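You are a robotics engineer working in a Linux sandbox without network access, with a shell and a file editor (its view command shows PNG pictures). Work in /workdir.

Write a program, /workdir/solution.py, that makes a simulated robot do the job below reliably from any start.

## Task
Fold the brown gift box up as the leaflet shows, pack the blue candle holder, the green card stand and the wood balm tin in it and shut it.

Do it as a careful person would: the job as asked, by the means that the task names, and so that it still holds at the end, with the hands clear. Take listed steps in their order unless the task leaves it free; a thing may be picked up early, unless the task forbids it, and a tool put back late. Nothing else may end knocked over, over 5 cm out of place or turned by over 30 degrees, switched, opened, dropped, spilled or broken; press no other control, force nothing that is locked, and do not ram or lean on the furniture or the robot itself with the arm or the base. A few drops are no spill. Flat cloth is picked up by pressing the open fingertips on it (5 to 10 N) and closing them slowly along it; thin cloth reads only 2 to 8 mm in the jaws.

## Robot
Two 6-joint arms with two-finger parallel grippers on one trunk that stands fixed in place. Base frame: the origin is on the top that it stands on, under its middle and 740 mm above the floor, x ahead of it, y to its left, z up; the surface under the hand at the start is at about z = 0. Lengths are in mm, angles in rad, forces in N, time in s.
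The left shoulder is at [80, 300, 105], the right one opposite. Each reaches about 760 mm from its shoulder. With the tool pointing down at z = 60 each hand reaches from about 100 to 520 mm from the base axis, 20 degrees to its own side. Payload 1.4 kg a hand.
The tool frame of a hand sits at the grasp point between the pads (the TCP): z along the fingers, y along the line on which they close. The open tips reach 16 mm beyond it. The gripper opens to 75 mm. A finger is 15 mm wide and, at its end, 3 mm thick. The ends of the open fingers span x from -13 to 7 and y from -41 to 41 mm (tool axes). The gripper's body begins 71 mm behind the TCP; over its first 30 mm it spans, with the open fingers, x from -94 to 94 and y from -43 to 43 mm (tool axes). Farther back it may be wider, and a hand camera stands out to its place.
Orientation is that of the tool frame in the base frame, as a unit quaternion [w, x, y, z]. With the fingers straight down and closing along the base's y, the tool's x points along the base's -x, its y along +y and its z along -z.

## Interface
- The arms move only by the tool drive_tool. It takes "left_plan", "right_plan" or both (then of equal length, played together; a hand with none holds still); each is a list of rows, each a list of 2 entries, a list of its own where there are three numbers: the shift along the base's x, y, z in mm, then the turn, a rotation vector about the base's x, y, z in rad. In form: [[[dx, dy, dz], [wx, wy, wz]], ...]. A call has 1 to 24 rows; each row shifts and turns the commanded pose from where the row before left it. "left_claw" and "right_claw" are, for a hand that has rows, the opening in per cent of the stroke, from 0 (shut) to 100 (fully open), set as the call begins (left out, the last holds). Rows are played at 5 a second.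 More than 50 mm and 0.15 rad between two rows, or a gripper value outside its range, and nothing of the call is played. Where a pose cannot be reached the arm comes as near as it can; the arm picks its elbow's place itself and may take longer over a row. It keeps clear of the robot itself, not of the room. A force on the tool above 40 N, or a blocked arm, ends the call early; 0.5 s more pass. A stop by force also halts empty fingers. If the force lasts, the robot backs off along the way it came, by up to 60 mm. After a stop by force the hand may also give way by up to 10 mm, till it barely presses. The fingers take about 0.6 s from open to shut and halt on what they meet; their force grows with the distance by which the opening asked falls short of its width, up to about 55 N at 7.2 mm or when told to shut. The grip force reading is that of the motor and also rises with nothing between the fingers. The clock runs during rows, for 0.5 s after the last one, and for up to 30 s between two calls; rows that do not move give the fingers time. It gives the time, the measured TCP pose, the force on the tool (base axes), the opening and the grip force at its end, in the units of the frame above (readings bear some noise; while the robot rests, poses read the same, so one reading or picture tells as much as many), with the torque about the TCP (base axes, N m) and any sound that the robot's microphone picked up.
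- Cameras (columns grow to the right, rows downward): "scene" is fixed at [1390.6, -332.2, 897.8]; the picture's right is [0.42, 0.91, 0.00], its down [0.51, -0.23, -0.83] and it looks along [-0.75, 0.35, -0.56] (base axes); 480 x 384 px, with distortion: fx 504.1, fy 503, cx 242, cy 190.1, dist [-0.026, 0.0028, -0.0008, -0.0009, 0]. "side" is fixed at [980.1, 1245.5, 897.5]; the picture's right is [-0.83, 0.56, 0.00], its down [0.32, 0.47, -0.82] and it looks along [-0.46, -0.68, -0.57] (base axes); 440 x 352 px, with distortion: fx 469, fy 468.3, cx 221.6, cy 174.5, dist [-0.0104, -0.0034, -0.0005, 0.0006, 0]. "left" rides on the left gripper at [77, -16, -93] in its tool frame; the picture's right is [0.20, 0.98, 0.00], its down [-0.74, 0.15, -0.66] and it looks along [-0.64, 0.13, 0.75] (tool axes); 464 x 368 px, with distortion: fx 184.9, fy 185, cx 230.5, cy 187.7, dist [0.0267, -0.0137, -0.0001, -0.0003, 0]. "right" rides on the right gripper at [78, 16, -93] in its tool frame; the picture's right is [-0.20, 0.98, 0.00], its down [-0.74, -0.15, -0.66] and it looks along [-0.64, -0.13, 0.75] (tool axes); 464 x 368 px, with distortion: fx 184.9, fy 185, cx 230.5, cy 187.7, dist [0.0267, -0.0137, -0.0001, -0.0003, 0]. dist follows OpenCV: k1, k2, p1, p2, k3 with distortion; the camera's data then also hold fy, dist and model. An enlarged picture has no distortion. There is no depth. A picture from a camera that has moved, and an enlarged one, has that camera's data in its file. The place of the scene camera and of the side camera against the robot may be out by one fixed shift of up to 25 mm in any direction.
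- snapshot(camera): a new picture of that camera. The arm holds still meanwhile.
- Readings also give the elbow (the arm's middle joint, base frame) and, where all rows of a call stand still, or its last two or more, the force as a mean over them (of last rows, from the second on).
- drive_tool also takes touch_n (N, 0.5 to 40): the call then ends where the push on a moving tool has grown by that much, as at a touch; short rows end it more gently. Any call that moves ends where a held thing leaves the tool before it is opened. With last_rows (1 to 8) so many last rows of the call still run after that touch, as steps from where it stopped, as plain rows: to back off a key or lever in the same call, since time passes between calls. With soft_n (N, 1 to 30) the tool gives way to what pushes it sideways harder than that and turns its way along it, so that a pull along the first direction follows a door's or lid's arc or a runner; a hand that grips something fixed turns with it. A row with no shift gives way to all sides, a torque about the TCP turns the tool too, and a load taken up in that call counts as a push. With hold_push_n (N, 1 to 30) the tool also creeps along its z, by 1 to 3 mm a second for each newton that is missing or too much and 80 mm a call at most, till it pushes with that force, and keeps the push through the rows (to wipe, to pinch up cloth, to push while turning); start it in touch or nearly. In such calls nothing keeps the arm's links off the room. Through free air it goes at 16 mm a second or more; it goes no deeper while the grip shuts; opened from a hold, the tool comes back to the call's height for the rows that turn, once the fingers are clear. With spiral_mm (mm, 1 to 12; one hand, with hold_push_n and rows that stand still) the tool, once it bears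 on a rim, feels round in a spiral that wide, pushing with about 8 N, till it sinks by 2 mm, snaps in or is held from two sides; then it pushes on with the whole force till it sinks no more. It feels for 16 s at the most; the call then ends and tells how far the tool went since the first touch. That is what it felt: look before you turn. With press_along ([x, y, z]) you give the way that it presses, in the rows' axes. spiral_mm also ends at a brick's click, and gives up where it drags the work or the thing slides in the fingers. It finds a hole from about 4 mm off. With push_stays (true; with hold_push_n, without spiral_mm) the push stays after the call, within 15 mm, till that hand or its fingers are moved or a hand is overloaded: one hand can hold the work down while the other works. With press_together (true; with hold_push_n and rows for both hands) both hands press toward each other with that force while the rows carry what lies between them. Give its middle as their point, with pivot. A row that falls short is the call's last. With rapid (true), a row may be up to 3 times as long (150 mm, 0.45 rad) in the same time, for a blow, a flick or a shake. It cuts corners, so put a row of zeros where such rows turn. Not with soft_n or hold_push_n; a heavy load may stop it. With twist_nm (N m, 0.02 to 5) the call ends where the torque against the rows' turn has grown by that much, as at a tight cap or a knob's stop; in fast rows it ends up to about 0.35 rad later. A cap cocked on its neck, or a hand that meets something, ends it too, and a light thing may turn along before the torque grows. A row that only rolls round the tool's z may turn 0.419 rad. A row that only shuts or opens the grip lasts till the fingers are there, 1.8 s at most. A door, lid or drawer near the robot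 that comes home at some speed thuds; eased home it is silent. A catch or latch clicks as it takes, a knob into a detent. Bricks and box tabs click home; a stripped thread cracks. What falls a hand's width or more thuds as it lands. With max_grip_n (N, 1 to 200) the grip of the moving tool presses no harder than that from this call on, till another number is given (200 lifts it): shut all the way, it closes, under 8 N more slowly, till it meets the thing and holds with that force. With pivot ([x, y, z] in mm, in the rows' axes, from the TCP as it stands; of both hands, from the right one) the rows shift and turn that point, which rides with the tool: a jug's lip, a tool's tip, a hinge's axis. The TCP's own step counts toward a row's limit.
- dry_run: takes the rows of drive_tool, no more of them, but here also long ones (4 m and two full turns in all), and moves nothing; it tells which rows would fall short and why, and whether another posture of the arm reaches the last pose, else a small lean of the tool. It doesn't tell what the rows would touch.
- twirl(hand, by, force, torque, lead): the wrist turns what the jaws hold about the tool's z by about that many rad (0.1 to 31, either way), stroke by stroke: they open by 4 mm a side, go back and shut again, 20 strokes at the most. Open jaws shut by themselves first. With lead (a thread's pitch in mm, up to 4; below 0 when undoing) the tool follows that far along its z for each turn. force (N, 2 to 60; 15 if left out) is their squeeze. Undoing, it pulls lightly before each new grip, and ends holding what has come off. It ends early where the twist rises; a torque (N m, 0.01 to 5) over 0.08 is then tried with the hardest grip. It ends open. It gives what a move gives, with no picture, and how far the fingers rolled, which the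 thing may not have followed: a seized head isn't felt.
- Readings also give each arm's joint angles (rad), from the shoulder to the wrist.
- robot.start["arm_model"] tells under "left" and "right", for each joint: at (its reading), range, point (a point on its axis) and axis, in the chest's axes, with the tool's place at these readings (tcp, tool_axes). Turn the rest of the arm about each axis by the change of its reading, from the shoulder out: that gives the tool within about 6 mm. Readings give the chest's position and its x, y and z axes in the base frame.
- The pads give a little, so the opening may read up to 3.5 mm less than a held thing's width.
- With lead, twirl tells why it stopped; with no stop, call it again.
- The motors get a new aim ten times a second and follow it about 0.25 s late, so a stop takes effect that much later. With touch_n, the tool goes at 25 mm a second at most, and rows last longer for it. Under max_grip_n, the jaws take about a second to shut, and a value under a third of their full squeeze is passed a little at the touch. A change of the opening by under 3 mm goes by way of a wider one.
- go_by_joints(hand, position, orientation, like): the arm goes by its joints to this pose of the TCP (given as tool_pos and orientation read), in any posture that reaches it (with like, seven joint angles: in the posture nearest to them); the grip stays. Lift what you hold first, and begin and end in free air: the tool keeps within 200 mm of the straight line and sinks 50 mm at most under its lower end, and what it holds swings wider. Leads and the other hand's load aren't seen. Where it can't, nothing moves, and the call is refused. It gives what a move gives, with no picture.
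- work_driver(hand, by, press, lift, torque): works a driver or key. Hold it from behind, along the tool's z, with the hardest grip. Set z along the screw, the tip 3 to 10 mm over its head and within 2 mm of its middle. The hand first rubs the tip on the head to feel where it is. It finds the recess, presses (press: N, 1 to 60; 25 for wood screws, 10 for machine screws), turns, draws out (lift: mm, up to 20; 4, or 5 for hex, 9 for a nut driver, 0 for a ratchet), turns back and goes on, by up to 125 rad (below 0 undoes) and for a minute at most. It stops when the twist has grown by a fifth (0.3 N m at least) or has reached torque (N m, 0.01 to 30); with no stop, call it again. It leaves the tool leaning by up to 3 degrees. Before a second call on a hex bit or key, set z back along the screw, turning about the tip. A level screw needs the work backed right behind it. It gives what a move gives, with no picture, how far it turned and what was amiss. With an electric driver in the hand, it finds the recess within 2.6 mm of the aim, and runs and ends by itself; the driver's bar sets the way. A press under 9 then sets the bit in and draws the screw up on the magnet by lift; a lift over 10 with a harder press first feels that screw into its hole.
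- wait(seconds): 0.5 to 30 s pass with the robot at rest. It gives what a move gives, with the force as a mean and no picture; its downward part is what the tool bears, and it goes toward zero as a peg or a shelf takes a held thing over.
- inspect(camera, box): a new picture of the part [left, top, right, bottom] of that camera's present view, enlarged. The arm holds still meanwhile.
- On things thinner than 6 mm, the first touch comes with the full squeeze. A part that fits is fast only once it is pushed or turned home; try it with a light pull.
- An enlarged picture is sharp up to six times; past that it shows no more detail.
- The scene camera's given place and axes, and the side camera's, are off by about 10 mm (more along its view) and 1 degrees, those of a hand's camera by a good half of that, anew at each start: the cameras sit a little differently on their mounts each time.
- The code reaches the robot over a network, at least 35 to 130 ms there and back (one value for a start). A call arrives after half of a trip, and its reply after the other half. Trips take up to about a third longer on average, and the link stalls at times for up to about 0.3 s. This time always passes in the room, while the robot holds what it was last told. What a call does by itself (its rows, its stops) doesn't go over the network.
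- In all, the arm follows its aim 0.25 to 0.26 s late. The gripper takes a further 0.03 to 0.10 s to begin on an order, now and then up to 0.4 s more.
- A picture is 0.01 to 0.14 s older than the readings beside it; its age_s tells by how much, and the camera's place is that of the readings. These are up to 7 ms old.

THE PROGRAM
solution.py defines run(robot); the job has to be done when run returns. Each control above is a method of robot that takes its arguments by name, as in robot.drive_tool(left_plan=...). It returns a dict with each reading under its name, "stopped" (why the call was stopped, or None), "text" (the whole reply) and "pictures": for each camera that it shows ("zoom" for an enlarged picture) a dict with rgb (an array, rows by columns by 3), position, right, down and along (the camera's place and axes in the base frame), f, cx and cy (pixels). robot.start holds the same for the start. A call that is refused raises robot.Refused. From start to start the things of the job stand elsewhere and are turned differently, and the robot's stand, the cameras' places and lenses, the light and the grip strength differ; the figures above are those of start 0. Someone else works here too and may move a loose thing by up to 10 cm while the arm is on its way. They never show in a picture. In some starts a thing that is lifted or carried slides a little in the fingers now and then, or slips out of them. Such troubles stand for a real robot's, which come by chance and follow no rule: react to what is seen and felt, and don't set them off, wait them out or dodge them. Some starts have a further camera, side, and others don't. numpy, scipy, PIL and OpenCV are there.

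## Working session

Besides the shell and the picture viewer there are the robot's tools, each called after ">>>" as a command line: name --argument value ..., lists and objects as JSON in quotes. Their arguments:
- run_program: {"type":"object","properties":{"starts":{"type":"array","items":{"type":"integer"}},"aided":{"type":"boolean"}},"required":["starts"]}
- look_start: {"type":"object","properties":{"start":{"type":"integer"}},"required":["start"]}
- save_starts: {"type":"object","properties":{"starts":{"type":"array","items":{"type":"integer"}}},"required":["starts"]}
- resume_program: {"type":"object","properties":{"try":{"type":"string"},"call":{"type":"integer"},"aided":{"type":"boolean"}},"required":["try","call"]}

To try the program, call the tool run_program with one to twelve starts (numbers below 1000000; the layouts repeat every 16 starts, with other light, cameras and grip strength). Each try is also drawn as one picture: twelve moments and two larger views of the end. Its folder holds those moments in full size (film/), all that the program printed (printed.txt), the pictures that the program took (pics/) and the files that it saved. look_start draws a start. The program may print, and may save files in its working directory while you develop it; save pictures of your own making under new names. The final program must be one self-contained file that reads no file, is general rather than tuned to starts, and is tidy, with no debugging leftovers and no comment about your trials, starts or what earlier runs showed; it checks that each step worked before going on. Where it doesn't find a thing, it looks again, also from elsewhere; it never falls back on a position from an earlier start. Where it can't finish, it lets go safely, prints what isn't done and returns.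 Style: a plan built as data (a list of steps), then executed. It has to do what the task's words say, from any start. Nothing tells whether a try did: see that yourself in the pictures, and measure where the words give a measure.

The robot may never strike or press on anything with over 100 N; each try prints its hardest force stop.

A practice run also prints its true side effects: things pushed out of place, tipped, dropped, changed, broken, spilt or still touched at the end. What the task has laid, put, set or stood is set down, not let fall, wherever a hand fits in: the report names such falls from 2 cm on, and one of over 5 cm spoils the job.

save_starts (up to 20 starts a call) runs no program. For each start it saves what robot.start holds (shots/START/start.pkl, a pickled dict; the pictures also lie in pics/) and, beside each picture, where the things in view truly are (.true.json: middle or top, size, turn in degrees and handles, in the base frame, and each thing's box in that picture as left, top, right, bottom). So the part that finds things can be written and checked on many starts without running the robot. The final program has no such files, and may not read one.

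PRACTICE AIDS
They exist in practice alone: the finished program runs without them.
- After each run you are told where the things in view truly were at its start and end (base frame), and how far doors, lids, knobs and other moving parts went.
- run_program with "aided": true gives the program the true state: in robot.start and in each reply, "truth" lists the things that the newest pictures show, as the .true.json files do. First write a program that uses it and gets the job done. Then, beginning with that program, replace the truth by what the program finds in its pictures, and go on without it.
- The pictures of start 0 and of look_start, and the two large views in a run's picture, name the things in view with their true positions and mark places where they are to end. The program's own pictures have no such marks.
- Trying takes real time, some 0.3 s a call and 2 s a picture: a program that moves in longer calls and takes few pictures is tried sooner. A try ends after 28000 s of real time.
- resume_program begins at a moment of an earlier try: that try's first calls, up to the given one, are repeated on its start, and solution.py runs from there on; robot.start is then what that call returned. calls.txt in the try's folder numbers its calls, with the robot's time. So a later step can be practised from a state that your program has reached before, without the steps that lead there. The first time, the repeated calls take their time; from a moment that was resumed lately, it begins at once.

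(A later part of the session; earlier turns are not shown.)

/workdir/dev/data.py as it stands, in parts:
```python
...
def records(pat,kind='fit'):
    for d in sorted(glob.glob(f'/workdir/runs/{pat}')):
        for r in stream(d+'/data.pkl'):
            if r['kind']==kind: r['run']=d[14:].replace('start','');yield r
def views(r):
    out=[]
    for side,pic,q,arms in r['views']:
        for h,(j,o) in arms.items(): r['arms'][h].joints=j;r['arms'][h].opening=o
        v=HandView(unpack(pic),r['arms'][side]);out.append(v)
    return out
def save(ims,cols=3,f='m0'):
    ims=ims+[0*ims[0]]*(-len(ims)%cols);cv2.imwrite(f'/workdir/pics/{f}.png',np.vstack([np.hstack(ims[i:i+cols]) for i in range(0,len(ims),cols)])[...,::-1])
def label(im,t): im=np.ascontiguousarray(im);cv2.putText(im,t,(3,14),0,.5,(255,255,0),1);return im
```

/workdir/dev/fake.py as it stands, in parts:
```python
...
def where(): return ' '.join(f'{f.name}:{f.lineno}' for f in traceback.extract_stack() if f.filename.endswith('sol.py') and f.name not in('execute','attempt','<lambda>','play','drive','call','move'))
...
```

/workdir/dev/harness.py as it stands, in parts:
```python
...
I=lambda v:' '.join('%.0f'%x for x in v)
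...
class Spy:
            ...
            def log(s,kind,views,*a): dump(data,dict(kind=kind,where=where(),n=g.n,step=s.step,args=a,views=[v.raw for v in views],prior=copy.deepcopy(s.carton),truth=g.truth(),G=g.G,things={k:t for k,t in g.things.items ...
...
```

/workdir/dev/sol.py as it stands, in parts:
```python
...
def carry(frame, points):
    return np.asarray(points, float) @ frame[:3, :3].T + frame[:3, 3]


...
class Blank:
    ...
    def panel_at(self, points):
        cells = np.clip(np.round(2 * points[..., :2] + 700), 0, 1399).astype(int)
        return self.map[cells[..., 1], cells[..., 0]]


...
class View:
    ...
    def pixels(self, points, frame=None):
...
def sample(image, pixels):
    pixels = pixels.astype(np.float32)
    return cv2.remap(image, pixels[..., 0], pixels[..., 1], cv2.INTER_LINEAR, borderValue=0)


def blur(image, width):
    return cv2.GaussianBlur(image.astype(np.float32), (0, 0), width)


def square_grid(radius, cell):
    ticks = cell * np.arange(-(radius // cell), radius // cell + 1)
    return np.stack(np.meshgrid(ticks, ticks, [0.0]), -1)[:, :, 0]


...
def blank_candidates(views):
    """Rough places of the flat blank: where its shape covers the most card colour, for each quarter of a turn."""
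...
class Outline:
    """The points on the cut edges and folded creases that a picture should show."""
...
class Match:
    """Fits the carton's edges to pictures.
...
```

```bash
cd /workdir; cat f; ./f 068_start130 735 782; ./f 068_start139 655 700 pack
```

```text
#!/bin/bash
# ./f RUN_startK a b [pattern]
/workdir/t $1 $2 $3 | sed -E 's/^([0-9]+) [0-9]+ [a-z_]+/\1 /;s/stopped in row/STOP/;s/\((left|right) hand\).*//' | grep -E "${4:-.}"; echo
735 :1404 :1323 L -2 1 1 F 3 0 0 o2 | 306 222 -173 w-=73
736 :1404 :1327 L 1 0 -4 F -2 0 2 o2 | 296 218 -173 back=65 lid=15 w-=75
737 :1404 :1331 R 2 2 -1 F 3 0 -0 o40 | 296 218 -173 
742 :1404 :1333 R 2 1 -1 F 2 1 -0 o40 | 296 218 -173 
743 :1404 :1334 R 1 3 -1 F 4 5 -0 o40 | 293 226 -175 w+=121 w-=78
744 :1404 :1335 R 4 2 -0 F 6 6 1 o24 | 294 225 -173 back=63 lid=18 w+=140
745 :1404 :1336 R 1 3 -1 F 4 6 -1 o6 | 292 228 -174 w+=172
746 :1404 :1337 R 1 3 -1 F 3 5 -0 o6 | 292 228 -174 
747 :1404 :1339 L 3 -2 -6 F -2 -1 1 o28 | 292 229 -174 back=64 lid=16 w-=67
748 :1404 :1340 L -2 -1 -3 F 0 1 -1 o28 | 290 228 -174 
749 :1404 :1341 L -2 -2 -2 F 1 1 -1 o0 | 290 228 -174 
750 :1405 L -0 1 0 F 2 0 -1 o0 | 290 229 -174 
755 :1408 R -0 1 1 F -3 -2 1 o6 | 291 228 -175 back=90 lid=21
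760 :1411 L 0 1 1 F -1 -1 0 o0 | 291 228 -175 
761 :1412 :1397 L 0 -0 -1 F -1 -4 1 o0 R 2 -1 1 F -2 -0 1 o6 | 291 228 -175 w-=108
762 :1413 :1397 L 1 -0 -2 F -1 -1 -0 o0 R 1 0 1 F -1 1 2 o6 | 293 227 -176 lid=50
763 :1414 L 0 -4 -3 F 1 1 -1 o0 | 293 227 -176 w-=86
764 :1415 R 2 1 -1 F -0 1 1 o6 | 293 226 -176 lid=62
769 :1419 L 1 2 -0 F -0 0 1 o0 | 293 226 -176 
770 :1420 L -0 -0 2 F 1 1 3 o0 | 293 226 -176 flap=81
771 :1421 :1397 L 1 -4 1 F 3 0 2 o0 R 2 1 -0 F -2 1 2 o5 | 302 224 177 flap=95 lid=66
772 :1422 :1397 L 1 -3 0 F 2 -1 0 o0 R 1 -0 9 F -2 4 6 o7 | 305 225 175 flap=93 lid=74
773 :1423 :1364 L 1 -2 0 F 1 -0 -1 o0 | 303 227 176 t3 
774 :1423 :1365 L -6 -2 7 F 5 3 24 o0 | 301 225 175 flap=87 inner=89 lid=79 top=90
775 :1427 R 2 0 -1 F -1 -2 -0 o32 | 301 225 175 w+=147
776 :1429 R 1 -1 -0 F -1 -3 -0 o32 | 301 225 175 w+=130
777 :1429 R 2 -1 1 F -1 -1 0 o32 | 301 225 175 w+=125
778 :1430 R -0 0 -3 F -1 -1 -2 o32 | 301 225 175 w+=121
779 :1431 :1372 L -12 -3 18 F 0 1 2 o0 | 300 226 175 flap=70 inner=86 top=94 w+=107 STOP 3 
780 :1062 :793 L 2 0 -2 F -1 0 -1 o0 | 300 226 175 flap=67 lid=77 w+=103
781 :1062 :794 L 2 0 -2 F 1 -0 -2 o0 | 300 226 175 lid=76
782 :1062 :795 L 2 0 -3 F 1 -1 -1 o0 | 300 226 175 be+=89 lid=60
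```

```bash
cd /workdir; cat src/30_see.py src/32_match.py src/34_measure.py; cat dev/evallearn.py
```

```text
# ---------------------------------------------------------------- seeing

class View:
    """A picture with its camera."""

    def __init__(self, picture):
        self.rgb = np.asarray(picture["rgb"])
        self.frame = pose(picture["position"],
                          squared_up([picture["right"], picture["down"], picture["along"]]))
        self.focal = np.array([picture["f"], picture.get("fy", picture["f"])])
        self.centre = np.array([picture["cx"], picture["cy"]])
        self.lens = np.array(picture.get("dist", np.zeros(5)))

    def pixels(self, points, frame=None):
        local = carry(inverse(self.frame if frame is None else frame), points)
        x, y = np.moveaxis(local[..., :2] / np.maximum(local[..., 2:], 1), -1, 0)
        k1, k2, p1, p2, k3 = self.lens
        rr = np.minimum(x * x + y * y, 3)
        xy = np.clip(x * y, -3, 3)
        gain = 1 + k1 * rr + k2 * rr ** 2 + k3 * rr ** 3
        return np.stack([x * gain + 2 * p1 * xy + p2 * (rr + 2 * np.minimum(x * x, 3)),
                         y * gain + 2 * p2 * xy + p1 * (rr + 2 * np.minimum(y * y, 3))], -1) * self.focal + self.centre


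def sample(image, pixels):
    pixels = pixels.astype(np.float32)
    return cv2.remap(image, pixels[..., 0], pixels[..., 1], cv2.INTER_LINEAR, borderValue=0)


def blur(image, width):
    return cv2.GaussianBlur(image.astype(np.float32), (0, 0), width)


def square_grid(radius, cell):
    ticks = cell * np.arange(-(radius // cell), radius // cell + 1)
    return np.stack(np.meshgrid(ticks, ticks, [0.0]), -1)[:, :, 0]


class HandView(View):
    """A hand camera's picture, its colours balanced on the grey gripper at its lower edge."""

    def __init__(self, picture, arm):
        super().__init__(picture)
        self.arm = arm
        self.joints = arm.solve(self.frame @ inverse(arm.mount), arm.joints)
        rows, columns = self.rgb.shape[:2]
        grey = self.rgb[int(0.82 * rows):, int(0.35 * columns):int(0.65 * columns)].mean((0, 1))
        self.log = np.log(blur(self.rgb * grey.mean() / grey, 0.6) + 8)
        red, green, blue = np.moveaxis(self.log, 2, 0)
        self.hue = green - 0.6 * red - 0.4 * blue  # higher on card than on wood
        self.tone = np.dstack([green, 3.5 * self.hue])
        self.warm = blur(red - blue, 1.2) > 0.25
        robot = (~self.warm & (green < np.log(130))).astype(np.uint8)
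        robot = cv2.morphologyEx(robot, cv2.MORPH_OPEN, np.ones((4, 4)))
        if self.frame[2, 2] > -0.2:  # Seen from the side, what is dark above the fingertips is the room.
            robot[:int(0.4 * rows)] = 0
        robot[[0, -1]] = robot[:, [0, -1]] = 1
        self.clear = 1 - cv2.dilate(robot, np.ones((9, 9))).astype(np.float32)

    @property
    def camera(self):
        return self.arm.true_camera(self.joints)


def blank_candidates(views):
    """Rough places of the flat blank: where its shape covers the most card colour, for each quarter of a turn."""
    grid = square_grid(700, 5) + np.mean([view.frame[:3, 3] for view in views], 0) * [1, 1, 0]
    votes = np.zeros(grid.shape[:2], np.float32)
    for view in views:
        hue = blur(view.hue, 2)
        wood, card = np.percentile(hue[view.warm], [12, 88])
        vote = np.where(view.warm, np.clip(2 * (hue - wood) / (card - wood) - 1, -1, 1), -1) * view.clear
        votes += sample(vote.astype(np.float32), view.pixels(grid, view.camera))
    patch, found = square_grid(350, 5), []
    for heading in range(-180, 180, 3):
        shape = (BLANK.panel_at(carry(turn(Z, -heading), patch)) >= 0).astype(np.float32)
        _, score, _, (column, row) = cv2.minMaxLoc(cv2.matchTemplate(votes, shape, cv2.TM_CCORR))
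        found.append((score, *(grid[row, column] - patch[0, 0])[:2], heading))
    found = np.roll(found, 15 - found.index(max(found)), 0).reshape(4, 30, 4)
    return [Carton(quarter[quarter[:, 0].argmax(), 1:]) for quarter in found]


def placed(panels, owner, points):
    return np.einsum("nij,nj->ni", panels[owner, :3, :3], points) + panels[owner, :3, 3]


def in_panels(panels, points):
    """Points in the frame of each panel."""
    return (points - panels[:, None, :3, 3]) @ panels[:, :3, :3]


class Outline:
    """The points on the cut edges and folded creases that a picture should show."""

    def __init__(self, view, camera, carton):
        panels, bent = carton.panels(), np.array([carton.folds[name] for name in PANELS])[BLANK.crease]
        picked = np.flatnonzero(BLANK.cut | (bent > 22))
        owner, outward, cut = BLANK.owner[picked], BLANK.outward[picked], BLANK.cut[picked]
        eyes = in_panels(panels, camera[:3, 3])
        eye = eyes[owner, 0]
        fillet = CARD / 2 * np.tan(np.radians(np.minimum(bent[picked, None], 120) / 2))
        flat = BLANK.points[picked] - np.where(eye[:, 2:] > CARD / 2, fillet * outward, CARD * Z)
        points = placed(panels, owner, flat)
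        pixels, ahead, beyond = (view.pixels(placed(panels, owner, flat + step), camera)
                                 for step in (0, BLANK.along[picked], outward))
        across = unit(ahead - pixels)[:, ::-1] * [1, -1]
        across *= np.sign(((beyond - pixels) * across).sum(1, keepdims=True))
        darker_beyond = cut & (points[:, 2] < 5) & (eye[:, 2] > 0) & (panels[owner, 2, 2] > 0.98)
        seen = sample(view.clear, pixels[None])[0] > 0.5
        rays = in_panels(panels, points) - eyes
        for face in (0, CARD):
            part = (face - eyes[..., 2]) / (rays[..., 2] + 1e-9)
            met = BLANK.panel_at(eyes + part[..., None] * rays)
            seen &= ~((met == np.arange(len(met))[:, None]) & (met != owner) & (part > 0) & (part < 0.995)).any(0)
        self.view, self.owner, self.flat, self.darker_beyond = view, owner[seen], flat[seen], darker_beyond[seen]
        self.pixels, self.across = pixels[seen], across[seen]

    def moved(self, camera, panels):
        """How far each point moves across its edge with another camera and other panels."""
        return ((self.view.pixels(placed(panels, self.owner, self.flat), camera) - self.pixels) * self.across).sum(1)

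    def contrast(self, reach):
        """The step in tone at every half pixel across the edge, up to a reach to either side."""
        offsets = np.arange(-reach - 1, reach + 1.01, 0.5)
        if not len(self.owner):
            return np.zeros((0, len(offsets) - 4))
        line = self.pixels[:, None] + offsets[:, None] * self.across[:, None]
        along = self.across[:, None, ::-1] * [1.5, -1.5]
        tone = sum(sample(self.view.tone, line + k * along) for k in (-1, 0, 1)) / 3
        step = (tone[:, :-4] - tone[:, 4:]) * sample(self.view.clear, line)[:, 2:-2, None]
        return np.where(self.darker_beyond[:, None], step @ (1, 0.7), np.linalg.norm(step, axis=2))

    def evidence(self):
        """How well the picture bears the outline out; no spot of the picture counts twice."""
        _, cell, sharing = np.unique(self.pixels // 4 @ (1, 1000), return_inverse=True, return_counts=True)
        return ((np.tanh(self.contrast(1.5).max(1).clip(0) / 0.2) - 0.45) / sharing[cell]).sum()


class Match:
    """Fits the carton's edges to pictures.

    The unknowns are the cameras' errors, the carton's place and the named folds; each is given
    with its spread. The share is that of the edge points in sight for which an edge is found.
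    """

    def __init__(self, views, carton, camera=(0.8, 0.003), place=(0.01, 0.01), folds=(), reaches=(36, 14, 4, 2.5, 2)):
        self.guess, self.names, self.starts = carton, folds, [view.camera for view in views]
        self.spread = np.r_[np.tile(np.repeat(camera, 3), len(views)), place[0], place, [4] * len(folds)]
        self.random = np.random.default_rng(0)
        state, self.share, self.count = np.zeros(len(self.spread)), 0.0, 0
        for reach in reaches:
            cameras, carton = self.scene(state)
            outlines = [Outline(view, camera, carton) for view, camera in zip(views, cameras)]
            strength = np.concatenate([outline.contrast(reach) for outline in outlines])
            if len(strength) < 20:
                break
            slope = np.array([self.moved(outlines, state + nudge) for nudge in np.eye(len(state)) / 100]).T * 100
            step = self.search if reach > 5 else self.refine
            state = state + step(state, slope, np.arange(-reach, reach + 0.01, 0.5), strength)
        self.cameras, self.carton = self.scene(state)

    def scene(self, state):
        errors, place, folds = np.split(state * self.spread, 6 * len(self.starts) + np.array([0, 3]))
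        carton = Carton(self.guess.place + place, self.guess.folds)
        for name, angle in zip(self.names, folds):
            carton.folds[name] += angle
        return list(map(advance, self.starts, errors.reshape(-1, 6))), carton

    def moved(self, outlines, state):
        cameras, carton = self.scene(state)
        panels = carton.panels()
        return np.concatenate([outline.moved(camera, panels) for outline, camera in zip(outlines, cameras)])

    def search(self, state, slope, offsets, strength):
        """A coarse step, by drawing guesses closer and closer round the best ones."""
        gain = np.clip((strength - 0.04) / 0.1, 0, 1).astype(np.float32)
        mean, spread = np.zeros(len(state)), (offsets[-1] / 36) ** 2 * np.eye(len(state))
        for width in np.geomspace(offsets[-1] / 3, 2, 7):
            soft = cv2.GaussianBlur(cv2.dilate(gain, np.ones((1, int(width) | 1))), (0, 1), width)
            soft[:, [0, -1]] = 0
            steps = self.random.multivariate_normal(mean, spread, 1500)
            cells = np.clip(2 * (steps @ slope.T - offsets[0]) + 0.5, 0, len(offsets) - 1).astype(int)
            scores = soft[np.arange(len(soft)), cells].sum(1) - 0.5 * ((state + steps) ** 2).sum(1)
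            best = steps[np.argsort(scores)[-60:]]
            mean, spread = best.mean(0), 1.5 * np.cov(best.T)
        return mean

    def refine(self, state, slope, offsets, strength):
        """A robust least-squares step toward the nearest edges."""
        rows = np.arange(len(strength))
        peak = np.clip(strength.argmax(1), 1, len(offsets) - 2)
        before, top, after = (strength[rows, peak + k] for k in (-1, 0, 1))
        found = (top > 0.05) & (top >= np.maximum(before, after))
        wanted = offsets[peak] + np.clip(0.25 * (before - after) / np.minimum(before - 2 * top + after, -1e-6), -1, 1)
        step = np.zeros(len(state))
        for _ in range(6):
            weights = 2 * found / (1 + (3 * (slope @ step - wanted) / offsets[-1]) ** 2) ** 2
            self.information = slope.T @ (slope * weights[:, None]) + np.eye(len(state))
            step = np.linalg.solve(self.information, slope.T @ (weights * wanted) - state)
        fits = found & (np.abs(slope @ step - wanted) < 1)
        self.share, self.count = fits.mean(), fits.sum()
        return step

    @property
    def covariance(self):
        return np.linalg.inv(self.information) * np.outer(self.spread, self.spread)


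def calibrate(arms, matches, carton):
    """Finds the arms' hidden errors and the blank's place from many views of the blank."""
    seen = [(view, inverse(match.carton.frame) @ match.cameras[0],
             np.linalg.inv(np.linalg.cholesky(4 * match.covariance[:6, :6] + np.diag([0.25] * 3 + [2e-6] * 3))))
            for view, match in matches]

    def misfit(unknowns):
        for arm, errors in zip(arms, unknowns[3:].reshape(len(arms), -1)):
            arm.errors = errors * ERROR_SPREAD
        frame = on_table(*unknowns[:3])
        misses = [scale @ difference(frame @ camera, view.camera) for view, camera, scale in seen]
        return np.r_[np.concatenate([miss / (1 + miss @ miss / 30) ** 0.25 for miss in misses]), unknowns[3:]]

    start = np.r_[carton.place, np.concatenate([arm.errors / ERROR_SPREAD for arm in arms])]
    best = least_squares(misfit, start, method="lm", x_scale="jac", ftol=1e-3).x
    misfit(best)
    return Carton(best[:3])


LONG_FOLDS = ("back", "lid")


def locate(views, guess, offset=(0, 0, 0)):
    """The carton's place, and the slant of its lid once that is off the table."""
    return Match(views, Carton(guess.place + offset, guess.folds), place=(14, 5),
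                 folds=LONG_FOLDS * int(guess.folds["back"] > 3), reaches=(36, 14, 4, 2.5))


def measure(views, guesses, loose, watched):
    """The carton near the best of some guesses; loose folds may differ a little, watched ones in any way."""
    def best(offsets):
        return max((locate(views, *start) for start in product(guesses, offsets)),
                   key=lambda match: match.count * match.share)

    match = best([(0, 0, 0)])
    if match.share < 0.45:
        match = best(product((-35, 0, 35), (-35, 0, 35), (-15, 0, 15)))
    if match.share < 0.4:
        match = best(product(*[(-90, -45, 0, 45, 90)] * 2, (-20, 0, 20)))
    guess = match.guess
    carton = match.carton

    def scan(name, steps, stiffness):
        def evidence(angle):
            return sum(Outline(view, camera, carton.folded({name: angle})).evidence()
                       for view, camera in zip(views, match.cameras)) - stiffness * abs(angle - guess.folds[name])

        angles = carton.folds[name] + 3.5 * np.arange(-steps, steps + 1)
        carton.folds[name] = max([carton.folds[name], *angles[(angles > -15) & (angles < 108)]], key=evidence)

    for name in loose:
        if name not in LONG_FOLDS:
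            scan(name, *((35, 0.05) if name in watched else (8, 0.3)))
    return Match(views, carton, place=(3, 1), folds=loose, reaches=(4, 2.5, 2))


from data import *
for pat in sys.argv[1].split(','):
  for r in records(pat,'learn'):
    V=views(r);t=r['truth'];t0=time.time();w=Watcher.__new__(Watcher);w.hands=type('H',(),{'arms':r['arms']})
    c=w.learn(V);t1=time.time();M=[Match([v],c,camera=(3,.01),reaches=(14,4,2.5,2)) for v in V]
    miss=[np.linalg.norm((carry(m.cameras[0],[0,0,200])-carry(v.camera,[0,0,200]))) for v,m in zip(V,M)]
    print(r['run'],f'{t1-t0:.1f}s',c.place-t.place,'share',I(np.percentile([100*m.share for m in M],[0,10,50])),'miss',np.percentile(miss,[50,90,100]),flush=True)
```

```bash
cd /workdir; ./t 068_start139 655 720 | grep -E "pack:|^#" | grep -v "find:" | cut -c1-150; cat dev/data.py; cat > /tmp/a.py <<'E'
import sys; sys.path.insert(0,'/workdir/dev')
from data import *
for r in list(records('068_start128','learn'))[:1]:
    V=views(r);t=r['truth']
    C=blank_candidates(V);print([c.place for c in C],t.place)
    M=[Match([v],t,camera=(14,.04)) for v in V];print(I([100*m.share for m in M]));print(I([m.count for m in M]))
    im=[]
    for k in (1,4,7,13,16,20):
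        v=V[k];a=v.rgb.copy();o=Outline(v,M[k].cameras[0],t)
        a[v.clear<.5]=(a[v.clear<.5]*[.5,.5,1]).astype(np.uint8)
        for p in o.pixels[::2]: cv2.circle(a,tuple(int(round(x)) for x in p),0,(255,0,0),1)
        im.append(a)
    cv2.imwrite('/workdir/pics/m0.png',np.vstack([np.hstack(im[:3]),np.hstack(im[3:])])[...,::-1])
E
python3 /tmp/a.py
```

```text
668 1076 pack:1301 :1276 L -2 -4 0 F 1 -1 -2 o75 | 328 216 -172 
669 1077 pack:1301 :1276 L 0 -2 -1 F -1 2 1 o75 R 1 -1 -0 F -1 0 0 o75 | 328 216 -172 
672 1083 pack:1301 :1276 L -1 -0 -1 F -0 0 0 o75 | 328 216 -172 
675 1086 pack:1301 :1290 L -0 0 2 F -1 2 0 o75 | 328 216 -172 
678 1088 pack:1301 :1293 L 1 1 4 F -1 0 1 o75 | 328 216 -172 
679 1090 pack:1303 L 1 0 13 F 4 -3 22 o75 | 328 216 -172 
705 1126 pack:1301 :1276 L 0 -5 -1 F 1 -2 -1 o75 | 328 216 -172 
706 1126 pack:1301 :1276 L -0 -1 0 F 1 -3 -1 o75 R 1 -1 -0 F 1 -0 -1 o75 | 328 216 -172 
709 1132 pack:1301 :1276 L -1 0 1 F -1 1 1 o75 | 328 216 -172 
712 1135 pack:1301 :1290 L 2 -1 -1 F 1 -3 -1 o75 | 328 216 -172 
715 1138 pack:1301 :1293 L 0 -1 1 F 1 2 1 o75 | 328 216 -172 
716 1139 pack:1303 L -0 -1 12 F 4 -4 26 o75 | 328 216 -172 
import sys,glob; sys.path.insert(0,'/workdir/dev')
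from harness import *
np.set_printoptions(suppress=True,linewidth=170,precision=1)
Thing.__new__.__defaults__=(None,None)
def records(pat,kind='fit'):
    for d in sorted(glob.glob(f'/workdir/runs/{pat}')):
        for r in stream(d+'/data.pkl'):
            if r['kind']==kind: r['run']=d[14:].replace('start','');yield r
def views(r):
    out=[]
    for side,pic,q,arms in r['views']:
        for h,(j,o) in arms.items(): r['arms'][h].joints=j;r['arms'][h].opening=o
        v=HandView(unpack(pic),r['arms'][side]);out.append(v)
    return out
def save(ims,cols=3,f='m0'):
    ims=ims+[0*ims[0]]*(-len(ims)%cols);cv2.imwrite(f'/workdir/pics/{f}.png',np.vstack([np.hstack(ims[i:i+cols]) for i in range(0,len(ims),cols)])[...,::-1])
def label(im,t): im=np.ascontiguousarray(im);cv2.putText(im,t,(3,14),0,.5,(255,255,0),1);return im
[array([ 690.9, -184.6,  138. ]), array([ 565.9, -184.6, -177. ]), array([ 690.9, -184.6,    0. ]), array([ 640.9, -184.6,   57. ])] [383. 250.   4.]
94 98 95 95 99 99 96 88 100 93 88 98 95 90 99 95 96 95 97 96 99 99 97 93
236 362 399 267 230 221 241 273 284 200 277 214 211 321 203 352 342 231 311 392 296 241 281 394
```

```bash
cd /workdir; cat > /tmp/a.py <<'E'
import sys; sys.path.insert(0,'/workdir/dev')
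from data import *
im=[]
for r in list(records('068_start128','learn'))[:1]:
    V=views(r);t=r['truth']
    for k in (1,4,19):
        v=V[k];im.append(v.rgb)
    for k in (1,4,19):
        view=V[k];hue = blur(view.hue, 2)
        wood, card = np.percentile(hue[view.warm], [12, 88]);print(wood,card)
        vote = np.where(view.warm, np.clip(2 * (hue - wood) / (card - wood) - 1, -1, 1), -1) * view.clear
        im.append(np.dstack([(127+127*vote).astype(np.uint8)]*3))
save(im)
E
python3 /tmp/a.py
```

```text
-0.009595711529254914 0.021070085465908054
-0.04266025289893151 -0.014432752579450606
-0.048031057864427566 -0.021415955424308773
```

View /workdir/pics/m0.png

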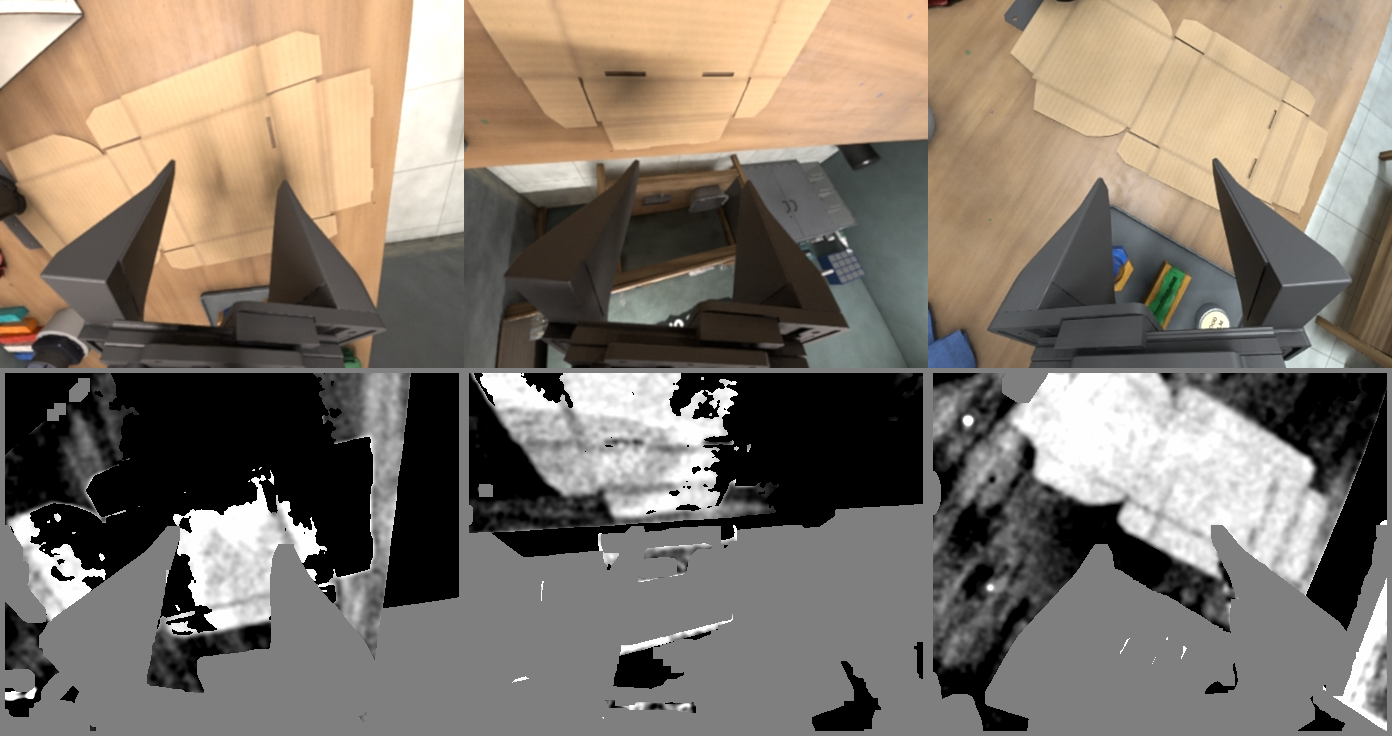

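```bash
cd /workdir; cat src/36_things.py; cat > /tmp/a.py <<'E'
import sys; sys.path.insert(0,'/workdir/dev')
from data import *
seen=set()
for r in records('06[3-8]_start*','learn'):
    if r['run'][4:] in seen: continue
    seen.add(r['run'][4:])
    V=views(r);t=r['truth'];o=[]
    g=square_grid(350,10).reshape(-1,3);P=carry(t.frame,g[BLANK.panel_at(g)>=0])
    for v in V:
        L=np.log(blur(v.rgb,1)+8);rb=L[...,0]-L[...,2];px=v.pixels(P,v.camera)[None];ok=sample(v.clear,px)[0]>.5
        rows, columns = v.rgb.shape[:2];grey = v.rgb[int(0.82 * rows):, int(0.35 * columns):int(0.65 * columns)].mean((0, 1))
        o.append((np.median(sample(rb,px)[0][ok]),np.log(grey[0]/grey[2])))
    o=100*np.array(o)
    print(r['run'],*[f'| card {I(np.percentile(a[:,0],[0,50,100]))} grey {I(np.percentile(a[:,1],[0,50,100]))}' for a in(o[:12],o[12:])])
E
python3 /tmp/a.py
```

```text
BLUE, GREEN, WOOD, SLIT, CREAM, PRINT, GROUND, UNKNOWN = range(8)
PALETTE = np.log([(37, 74, 148), (37, 100, 57), (164, 116, 57), (25, 50, 33), (210, 200, 170), (175, 165, 140),
                  (90, 85, 77), (1, 1, 1)])
COLOUR_MIX = np.array([(-1, 1, 0), (0, -1, 1), (0, 0.2, 0.3)]).T


def holder_top(u, v):
    outside = np.maximum(v, u * cos(30) + v * sin(30)) - 27
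    return np.select([outside > 8, outside > 0, v < 14, np.hypot(u, v) < 20], [UNKNOWN, GROUND, BLUE, UNKNOWN], WOOD)


def stand_top(u, v):
    outside = np.maximum(u - 42.5, v - 21)
    return np.select([outside > 8, outside > 0, v > 13.5, (u < 32) & (v < 3)], [UNKNOWN, GROUND, WOOD, SLIT], GREEN)


def tin_top(u, v):
    return np.select([np.hypot(u, v) > limit for limit in (32, 23.5, 16)], [UNKNOWN, GROUND, CREAM], PRINT)


# A thing's top tells its colours by the distances from its middle. Its width is that between the jaws,
# its period the turn after which it is gripped alike, and its spot its place on the box's floor.
Thing = namedtuple("Thing", "name top width period spot")
HOLDER = Thing("blue candle holder", holder_top, 54, 60, (30, 33))
STAND = Thing("green card stand", stand_top, 42, 180, (0, -38))
TIN = Thing("wood balm tin", tin_top, 49, 1, (-35, 33))
THING_TOP = 23
Sighting = namedtuple("Sighting", "score x y heading")


def best_sighting(thing, views, middle, radius, cell, headings):
    """Correlates a thing's pattern with a top view made from some pictures."""
    patch = square_grid(60, cell)
    grid = square_grid(radius + 60, cell) + [*middle, THING_TOP]
    total = weights = 1e-9
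    for view in views:
        colours = sample(view.log, view.pixels(grid, view.camera))
        weight = (colours > 2) * (100 / np.linalg.norm(grid - view.camera[:3, 3], axis=-1, keepdims=True)) ** 3
        total, weights = total + weight * colours, weights + weight
    # A fine chequer keeps faint markings from scoring.
    image = (total / weights) @ COLOUR_MIX + 0.08 * (np.indices(grid.shape).sum(0) % 2)
    sightings = []
    for heading in headings:
        top = thing.top(*np.moveaxis(np.abs(carry(turn(Z, -heading), patch)), -1, 0)[:2])
        scores = cv2.matchTemplate(np.float32(image), np.float32(PALETTE[top] @ COLOUR_MIX), cv2.TM_CCOEFF_NORMED,
                                   mask=np.uint8(top != UNKNOWN))
        _, score, _, (column, row) = cv2.minMaxLoc(scores)
        sightings.append(Sighting(score, *(grid[row, column] - patch[0, 0])[:2], heading))
    return max(sightings)


def sight(thing, views, middle, radius):
    """Where a thing stands within a square of the table, if the pictures show it there."""
    turns = thing.period > 1
    rough = best_sighting(thing, views, middle, radius, 3, range(0, 180 if turns else 1, 10))
    fine = best_sighting(thing, views, rough[1:3], 6, 1, rough.heading + 2 * np.arange(-4 * turns, 4 * turns + 1))
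    return fine if fine.score > 0.6 else None


063_12 | card 41 42 43 grey 7 16 27 | card 39 40 42 grey 2 11 16
063_3 | card 38 39 41 grey -4 6 13 | card 42 43 44 grey 4 9 12
063_5 | card 54 55 56 grey 17 31 40 | card 34 35 36 grey -5 1 9
063_8 | card 41 42 43 grey 1 10 25 | card 39 39 40 grey 0 6 19
064_13 | card 36 37 38 grey -5 0 8 | card 43 43 45 grey 7 15 39
065_6 | card 36 37 38 grey -6 1 11 | card 36 37 39 grey -2 8 20
065_9 | card 39 41 42 grey -1 9 22 | card 40 41 42 grey 2 9 23
066_100 | card 35 36 37 grey -6 2 10 | card 29 29 30 grey -8 -3 6
066_101 | card 38 40 40 grey -6 16 40 | card 38 40 41 grey 0 5 16
066_103 | card 34 35 36 grey -3 7 25 | card 36 37 38 grey -0 7 17
066_106 | card 41 43 44 grey 1 13 22 | card 35 35 36 grey -2 4 14
066_107 | card 43 44 45 grey 4 10 21 | card 39 40 41 grey 1 5 12
066_111 | card 23 24 25 grey -19 -7 2 | card 36 37 38 grey -1 5 14
067_112 | card 40 41 43 grey -0 8 18 | card 34 34 35 grey -4 4 15
067_113 | card 37 38 40 grey -2 12 32 | card 37 37 39 grey -1 4 15
067_114 | card 45 46 47 grey 6 21 29 | card 38 39 40 grey 0 10 29
067_118 | card 40 42 43 grey -0 9 26 | card 36 37 38 grey -3 3 16
067_120 | card 38 38 39 grey 1 14 34 | card 37 38 39 grey 2 11 19
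067_121 | card 33 34 36 grey -10 -3 3 | card 38 38 40 grey 0 7 20
067_124 | card 36 38 38 grey 0 12 21 | card 41 42 44 grey 4 13 23
067_125 | card 35 36 37 grey -6 -0 8 | card 34 34 35 grey -5 3 12
067_126 | card 37 38 39 grey -1 11 24 | card 43 43 45 grey 6 12 28
068_128 | card 45 47 49 grey 12 24 38 | card 34 34 35 grey -3 4 24
068_129 | card 42 44 45 grey 2 8 13 | card 44 44 46 grey 8 15 25
068_130 | card 40 40 41 grey 0 15 25 | card 40 40 41 grey 5 12 21
068_132 | card 37 38 39 grey -1 11 24 | card 37 38 39 grey 2 8 24
068_133 | card 40 41 41 grey 4 15 27 | card 39 40 41 grey 1 8 16
068_134 | card 34 35 35 grey -7 3 23 | card 38 39 41 grey 2 8 30
068_135 | card 39 40 41 grey -1 3 12 | card 32 33 34 grey -6 -1 19
068_136 | card 39 39 41 grey -0 5 18 | card 34 34 35 grey -4 3 15
068_139 | card 42 43 44 grey 6 17 29 | card 40 41 42 grey 5 14 24
```

```bash
cd /workdir; cat > /tmp/a.py <<'E'
import sys; sys.path.insert(0,'/workdir/dev')
from data import *
im=[]
for r in list(records('068_start139','find'))[:4]:
    V=views(r);print(r['n'],r['args'],[(k[:6],t['centre'][:2],t['yaw']) for k,t in r['things'].items() if k[:4] in('blue','gree','wood','grey') and 'yaw' in t])
    im+=[label(v.rgb,str(r['n'])) for v in V[-1:]]
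save(im[:4],2)
E
python3 /tmp/a.py
```

```text
637 ('blue candle holder', (340, -10), 180) [('blue c', [275.0, -37.0], 97.0), ('green ', [360.0, -27.0], 97.0), ('wood b', [444.0, -16.0], 97.0), ('grey o', [360.0, -27.0], 97.0)]
640 ('blue candle holder', (np.float64(267.0), np.float64(-37.0)), 120) [('blue c', [275.0, -37.0], 97.0), ('green ', [360.0, -27.0], 97.0), ('wood b', [444.0, -16.0], 97.0), ('grey o', [360.0, -27.0], 97.0)]
674 ('blue candle holder', (340, -10), 180) [('blue c', [307.0, -61.0], 96.0), ('green ', [360.0, -27.0], 97.0), ('wood b', [444.0, -17.0], 97.0), ('grey o', [360.0, -27.0], 97.0)]
677 ('blue candle holder', (np.float64(298.0), np.float64(-61.0)), 120) [('blue c', [307.0, -61.0], 96.0), ('green ', [360.0, -27.0], 97.0), ('wood b', [444.0, -17.0], 97.0), ('grey o', [360.0, -27.0], 97.0)]
```

View /workdir/pics/m0.png

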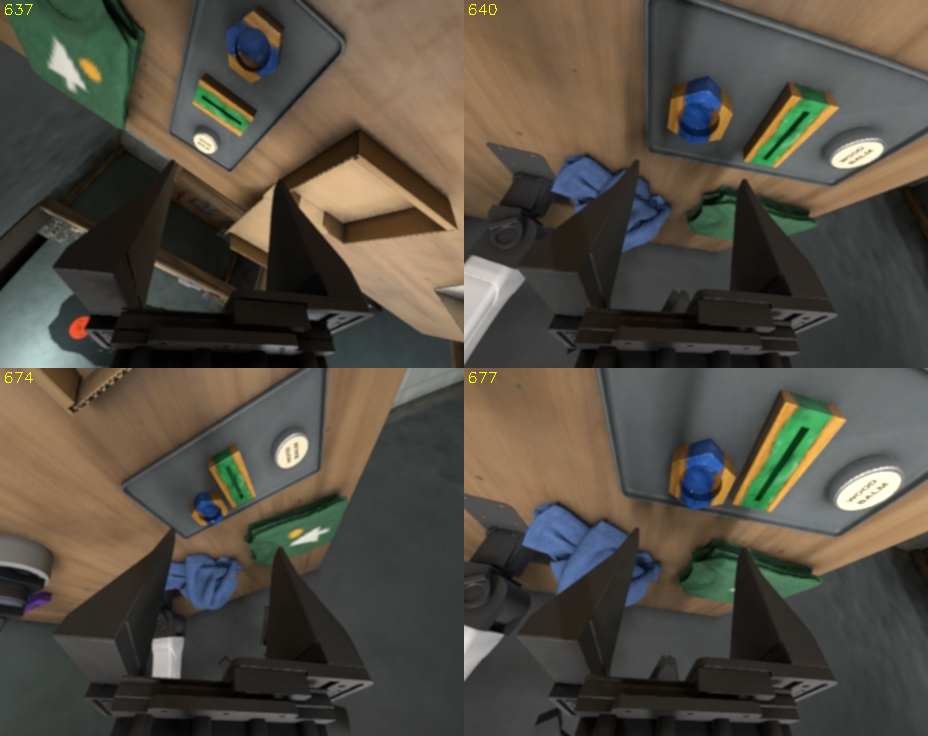

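```bash
cd /workdir; for s in 129 132 133 134 135 136; do echo == $s; grep -E "shut:14(15|2[0-3])" runs/068_start$s/trace.txt | head -6 | sed -E 's/^([0-9]+) [0-9]+ shut//; s/ tuck:1397| touch_lid:136.//' | cut -c1-110; grep -E "^# 22" -B400 runs/068_start$s/trace.txt | grep -oE "flap=[0-9]+" | tail -8 | tr '\n' ' '; echo; done; grep -E "^# 22" -B400 runs/068_start130/trace.txt | grep -oE "flap=[0-9]+" | tail -8 | tr '\n' ' '
```

```text
== 129
:1415 R 0 0 2 F -1 -0 2 o5 | 306 226 -174 t1 lid=63
:1420 L 3 0 0 F 1 1 2 o0 | 306 225 -174 flap=83
:1421 L 2 -2 1 F 3 1 2 o0 R 1 1 1 F -1 1 2 o5 | 309 224 -175 flap=121
:1422 L 3 -1 -0 F 1 -0 0 o0 R -1 1 1 F -2 2 2 o5 | 311 224 -175 flap=114 lid=80
:1423 L -1 0 1 F 1 0 -1 o0 | 306 226 -174 flap=96
:1423 L 1 0 0 F -1 -0 1 o0 | 306 226 -174 
flap=26 flap=26 flap=33 flap=65 flap=147 flap=103 flap=77 flap=77 
== 132
:1415 R -1 0 2 F 0 -0 3 o5 | 311 225 -173 t1 lid=63
:1420 L 0 -0 2 F 2 0 2 o0 | 311 225 -173 t1 flap=76
:1421 L 1 -1 1 F 3 0 0 o0 R -1 -0 1 F -2 -1 2 o5 | 314 224 -174 t1 flap=110 lid=65
:1422 L 1 -1 1 F 3 -1 2 o0 R -1 0 1 F -2 -1 2 o5 | 316 224 -174 t1 flap=108 lid=80
:1423 L -1 -0 0 F -0 1 -0 o0 | 311 225 -173 t1 flap=96
:1423 L 1 -1 1 F -1 -1 1 o0 | 310 225 -173 t1 
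flap=40 flap=40 flap=80 flap=114 flap=130 flap=98 flap=69 flap=69 
== 133
:1415 R 0 0 2 F 1 2 3 o5 | 305 231 -174 lid=63
:1420 L -0 -1 2 F 2 2 2 o0 | 305 231 -174 flap=80
:1421 L 2 -2 1 F 5 2 2 o0 R -1 0 1 F -1 -1 1 o5 | 307 230 -175 flap=113 lid=65
:1422 L 2 -1 1 F 2 0 2 o0 R -0 1 1 F -3 0 2 o5 | 309 230 -175 t1 flap=111 lid=79
:1423 L -1 -1 1 F 1 -1 0 o0 | 303 232 -174 t1 flap=97
:1423 L 0 -2 0 F -2 1 1 o0 | 303 232 -174 t1 
flap=40 flap=40 flap=88 flap=114 flap=131 flap=97 flap=71 flap=71 
== 134
:1415 R 1 0 2 F -0 1 3 o6 | 315 221 -176 lid=62
:1420 L 1 -0 -0 F 2 -1 2 o0 | 316 221 -176 flap=76
:1421 L 2 -2 -0 F 4 0 0 o0 R -1 1 -0 F -5 -3 -0 o5 | 320 219 -178 flap=106 lid=66
:1422 L 3 -2 -0 F 3 -1 0 o0 R -2 1 0 F -3 2 2 o5 | 322 219 -178 flap=100 lid=80
:1423 L -1 0 -0 F -0 -0 -1 o0 | 313 222 -176 flap=96
:1423 L 0 -1 -0 F -1 0 1 o0 | 313 222 -176 
flap=41 flap=41 flap=88 flap=112 flap=126 flap=97 flap=67 flap=67 
== 135
:1415 R 0 -1 2 F -1 -0 1 o6 | 300 223 -178 lid=62
:1420 L -0 -0 0 F 1 1 3 o0 | 300 223 -178 flap=84
:1421 L -1 -2 0 F 3 -0 1 o0 R 2 -1 0 F -1 2 -1 o6 | 307 224 176 flap=108 lid=64
:1422 L -1 -2 2 F -0 -1 0 o0 R 2 -1 1 F -2 2 3 o6 | 309 223 175 flap=104 lid=78
:1423 L -2 0 -1 F 1 -1 -0 o0 | 308 224 175 flap=97
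:1423 L 1 -2 -1 F 0 1 3 o0 | 308 224 175 lid=79
flap=25 flap=32 flap=62 flap=144 flap=106 flap=82 flap=77 flap=77 
== 136
:1415 R 0 1 1 F -0 -1 2 o5 | 313 219 -172 t1 lid=65
:1420 L 1 -1 1 F 1 0 2 o0 | 313 219 -172 t1 flap=77
:1421 L 1 -2 1 F 3 0 2 o0 R 1 -1 -1 F -2 -1 0 o5 | 313 218 -172 flap=120
:1422 L -0 -2 1 F 3 -1 1 o0 R -0 0 1 F -2 -1 3 o5 | 316 218 -173 t1 flap=116 lid=76
:1423 L -1 -0 -0 F 2 -2 -2 o0 | 310 219 -172 t1 flap=96
:1423 L 1 -1 2 F 1 1 8 o0 | 310 218 -171 lid=78
flap=25 flap=25 flap=30 flap=61 flap=138 flap=100 flap=71 flap=71 
flap=30 flap=30 flap=71 flap=109 flap=124 flap=98 flap=67 flap=67 
```

```bash
cd /workdir; grep -n "on_flap" sol_067.py | head; for d in runs/066_start{100,106,111} runs/067_start{112,114,120,121,124,125,126}; do echo == $d; grep -E " tuck:" $d/trace.txt | sed -n 2,4p | sed -E 's/^([0-9]+) [0-9]+ shut//; s/ tuck:[0-9]+//' | cut -c1-110; done
```

```text
1343:        def on_flap(lid, fold=104, off=0):
1373:        hands.swing(LEFT, shift(z=50) @ on_flap(66, 50, 15))
1374:        hands.move(LEFT, on_flap(66, 50, 8), on_flap(66, 75))
1375:        tuck(on_flap, [66], (-2, 0, 0))
1376:        tuck(on_flap, stages(66, 79, 2), (-2, 0, 0))
1377:        hands.move(LEFT, on_flap(79, 92, 7), shift(z=40) @ on_flap(79, 92, 7), on_lid(79, 15))
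== runs/066_start100
:1365 L 2 -1 -1 F -1 -2 0 o0 R -0 -1 2 F -1 2 2 o5 | 289 224 -173 lid=50
:1372 L 2 -2 1 F 4 1 2 o0 R 0 0 -0 F -1 -0 3 o5 | 291 223 -173 flap=106
:1373 L 1 -2 1 F 2 0 0 o0 R -1 -0 1 F -0 3 4 o5 | 292 224 -173 lid=78
== runs/066_start106
:1365 L 2 -0 -1 F -0 -1 1 o0 R 0 -1 2 F 2 2 3 o5 | 294 226 -173 lid=51
:1372 L 1 -3 0 F 2 1 2 o0 R 0 -0 1 F 1 1 2 o5 | 297 228 -174 flap=100 lid=67
:1373 L 1 -2 1 F 2 1 3 o0 R -1 -1 1 F -3 -1 2 o5 | 299 229 -174 flap=96 lid=81
== runs/066_start111
:1365 L 1 0 -1 F -1 -2 0 o0 R -1 -1 1 F -1 2 2 o6 | 282 226 -174 t1 lid=51 w-=101
:1372 L 1 0 -1 F 1 -0 2 o0 R 1 0 0 F -1 1 2 o6 | 282 223 -174 flap=111
:1373 L 1 -1 -0 F 1 -1 1 o0 R -1 -1 1 F -1 1 3 o6 | 284 226 -174 t1 flap=108 lid=78
== runs/067_start112
:1368 L 1 -0 -0 F -0 -2 0 o0 R 0 -1 2 F -1 4 4 o5 | 302 237 -175 lid=50 w-=105
:1375 L 2 -2 2 F 3 2 3 o0 R -0 0 1 F -2 -1 1 o5 | 303 237 -174 flap=103 lid=67
:1376 L 1 -2 1 F 1 0 1 o0 R -1 -0 1 F -3 2 3 o5 | 305 238 -175 flap=100 lid=80
== runs/067_start114
:1368 L 1 1 -1 F -1 -3 0 o0 R 1 -1 1 F 1 2 3 o5 | 288 228 -175 lid=50
:1375 L 1 -1 0 F 3 1 2 o0 R 1 -0 1 F -2 -2 2 o5 | 289 227 -175 flap=115
:1376 L 1 -0 1 F 1 1 -0 o0 R -0 -0 1 F -2 0 0 o5 | 290 227 -175 flap=112 lid=78
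== runs/067_start120
:1368 L 1 -0 0 F -1 -1 1 o0 R 2 -2 -0 F 0 1 2 o3 | 320 241 -179 t1 lid=48 w-=94
:1375 L 4 -2 0 F 2 1 0 o0 R -2 -0 2 F -1 0 2 o3 | 324 240 -179 t1 flap=92 lid=67
:1376 L 5 -2 1 F 3 -1 4 o0 R -4 0 13 F -1 2 6 o4 | 328 241 -180 t4 flap=89 lid=79
== runs/067_start121
:1368 L 2 1 -2 F -1 -1 1 o0 R 1 -0 1 F -1 2 3 o5 | 310 226 -175 lid=51
:1375 L 1 -2 0 F 3 2 3 o0 R 1 -0 1 F -1 0 2 o5 | 310 227 -175 flap=102 lid=67
:1376 L 1 -1 0 F 2 -0 1 o0 R -0 0 1 F -2 -1 2 o5 | 312 226 -175 flap=98 lid=80
== runs/067_start124
:1368 L 1 0 -0 F -1 -3 0 o0 R 0 -0 1 F 1 3 4 o5 | 315 225 -174 lid=52
:1375 L 2 -1 1 F 4 -0 1 o0 R -0 -0 0 F -3 -0 2 o5 | 316 225 -174 flap=98
:1376 L 2 -1 1 F 2 -0 1 o0 R -0 0 1 F -3 -1 1 o5 | 318 226 -174 lid=79
== runs/067_start125
:1368 L 0 -0 -2 F -1 -3 0 o0 R 1 -1 2 F -0 3 2 o5 | 313 233 -175 t1 lid=52
:1375 L 2 -1 0 F 3 -2 -1 o0 R 0 -0 -1 F -2 -1 -2 o5 | 315 231 -176 flap=106
:1376 L 1 1 1 F 1 -1 2 o0 R 0 2 1 F -4 -1 2 o5 | 316 229 -176 t1 flap=108 lid=76
== runs/067_start126
:1368 L 0 -1 -1 F -0 -2 0 o0 R 0 -0 2 F -0 2 3 o5 | 296 232 -174 lid=51
:1375 L 1 -1 1 F 2 1 2 o0 R -1 1 0 F -2 -2 -0 o5 | 299 231 -175 flap=107 lid=68
:1376 L 2 -1 1 F 2 -0 1 o0 R -1 1 1 F -3 -1 2 o5 | 300 231 -175 flap=105 lid=81
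```

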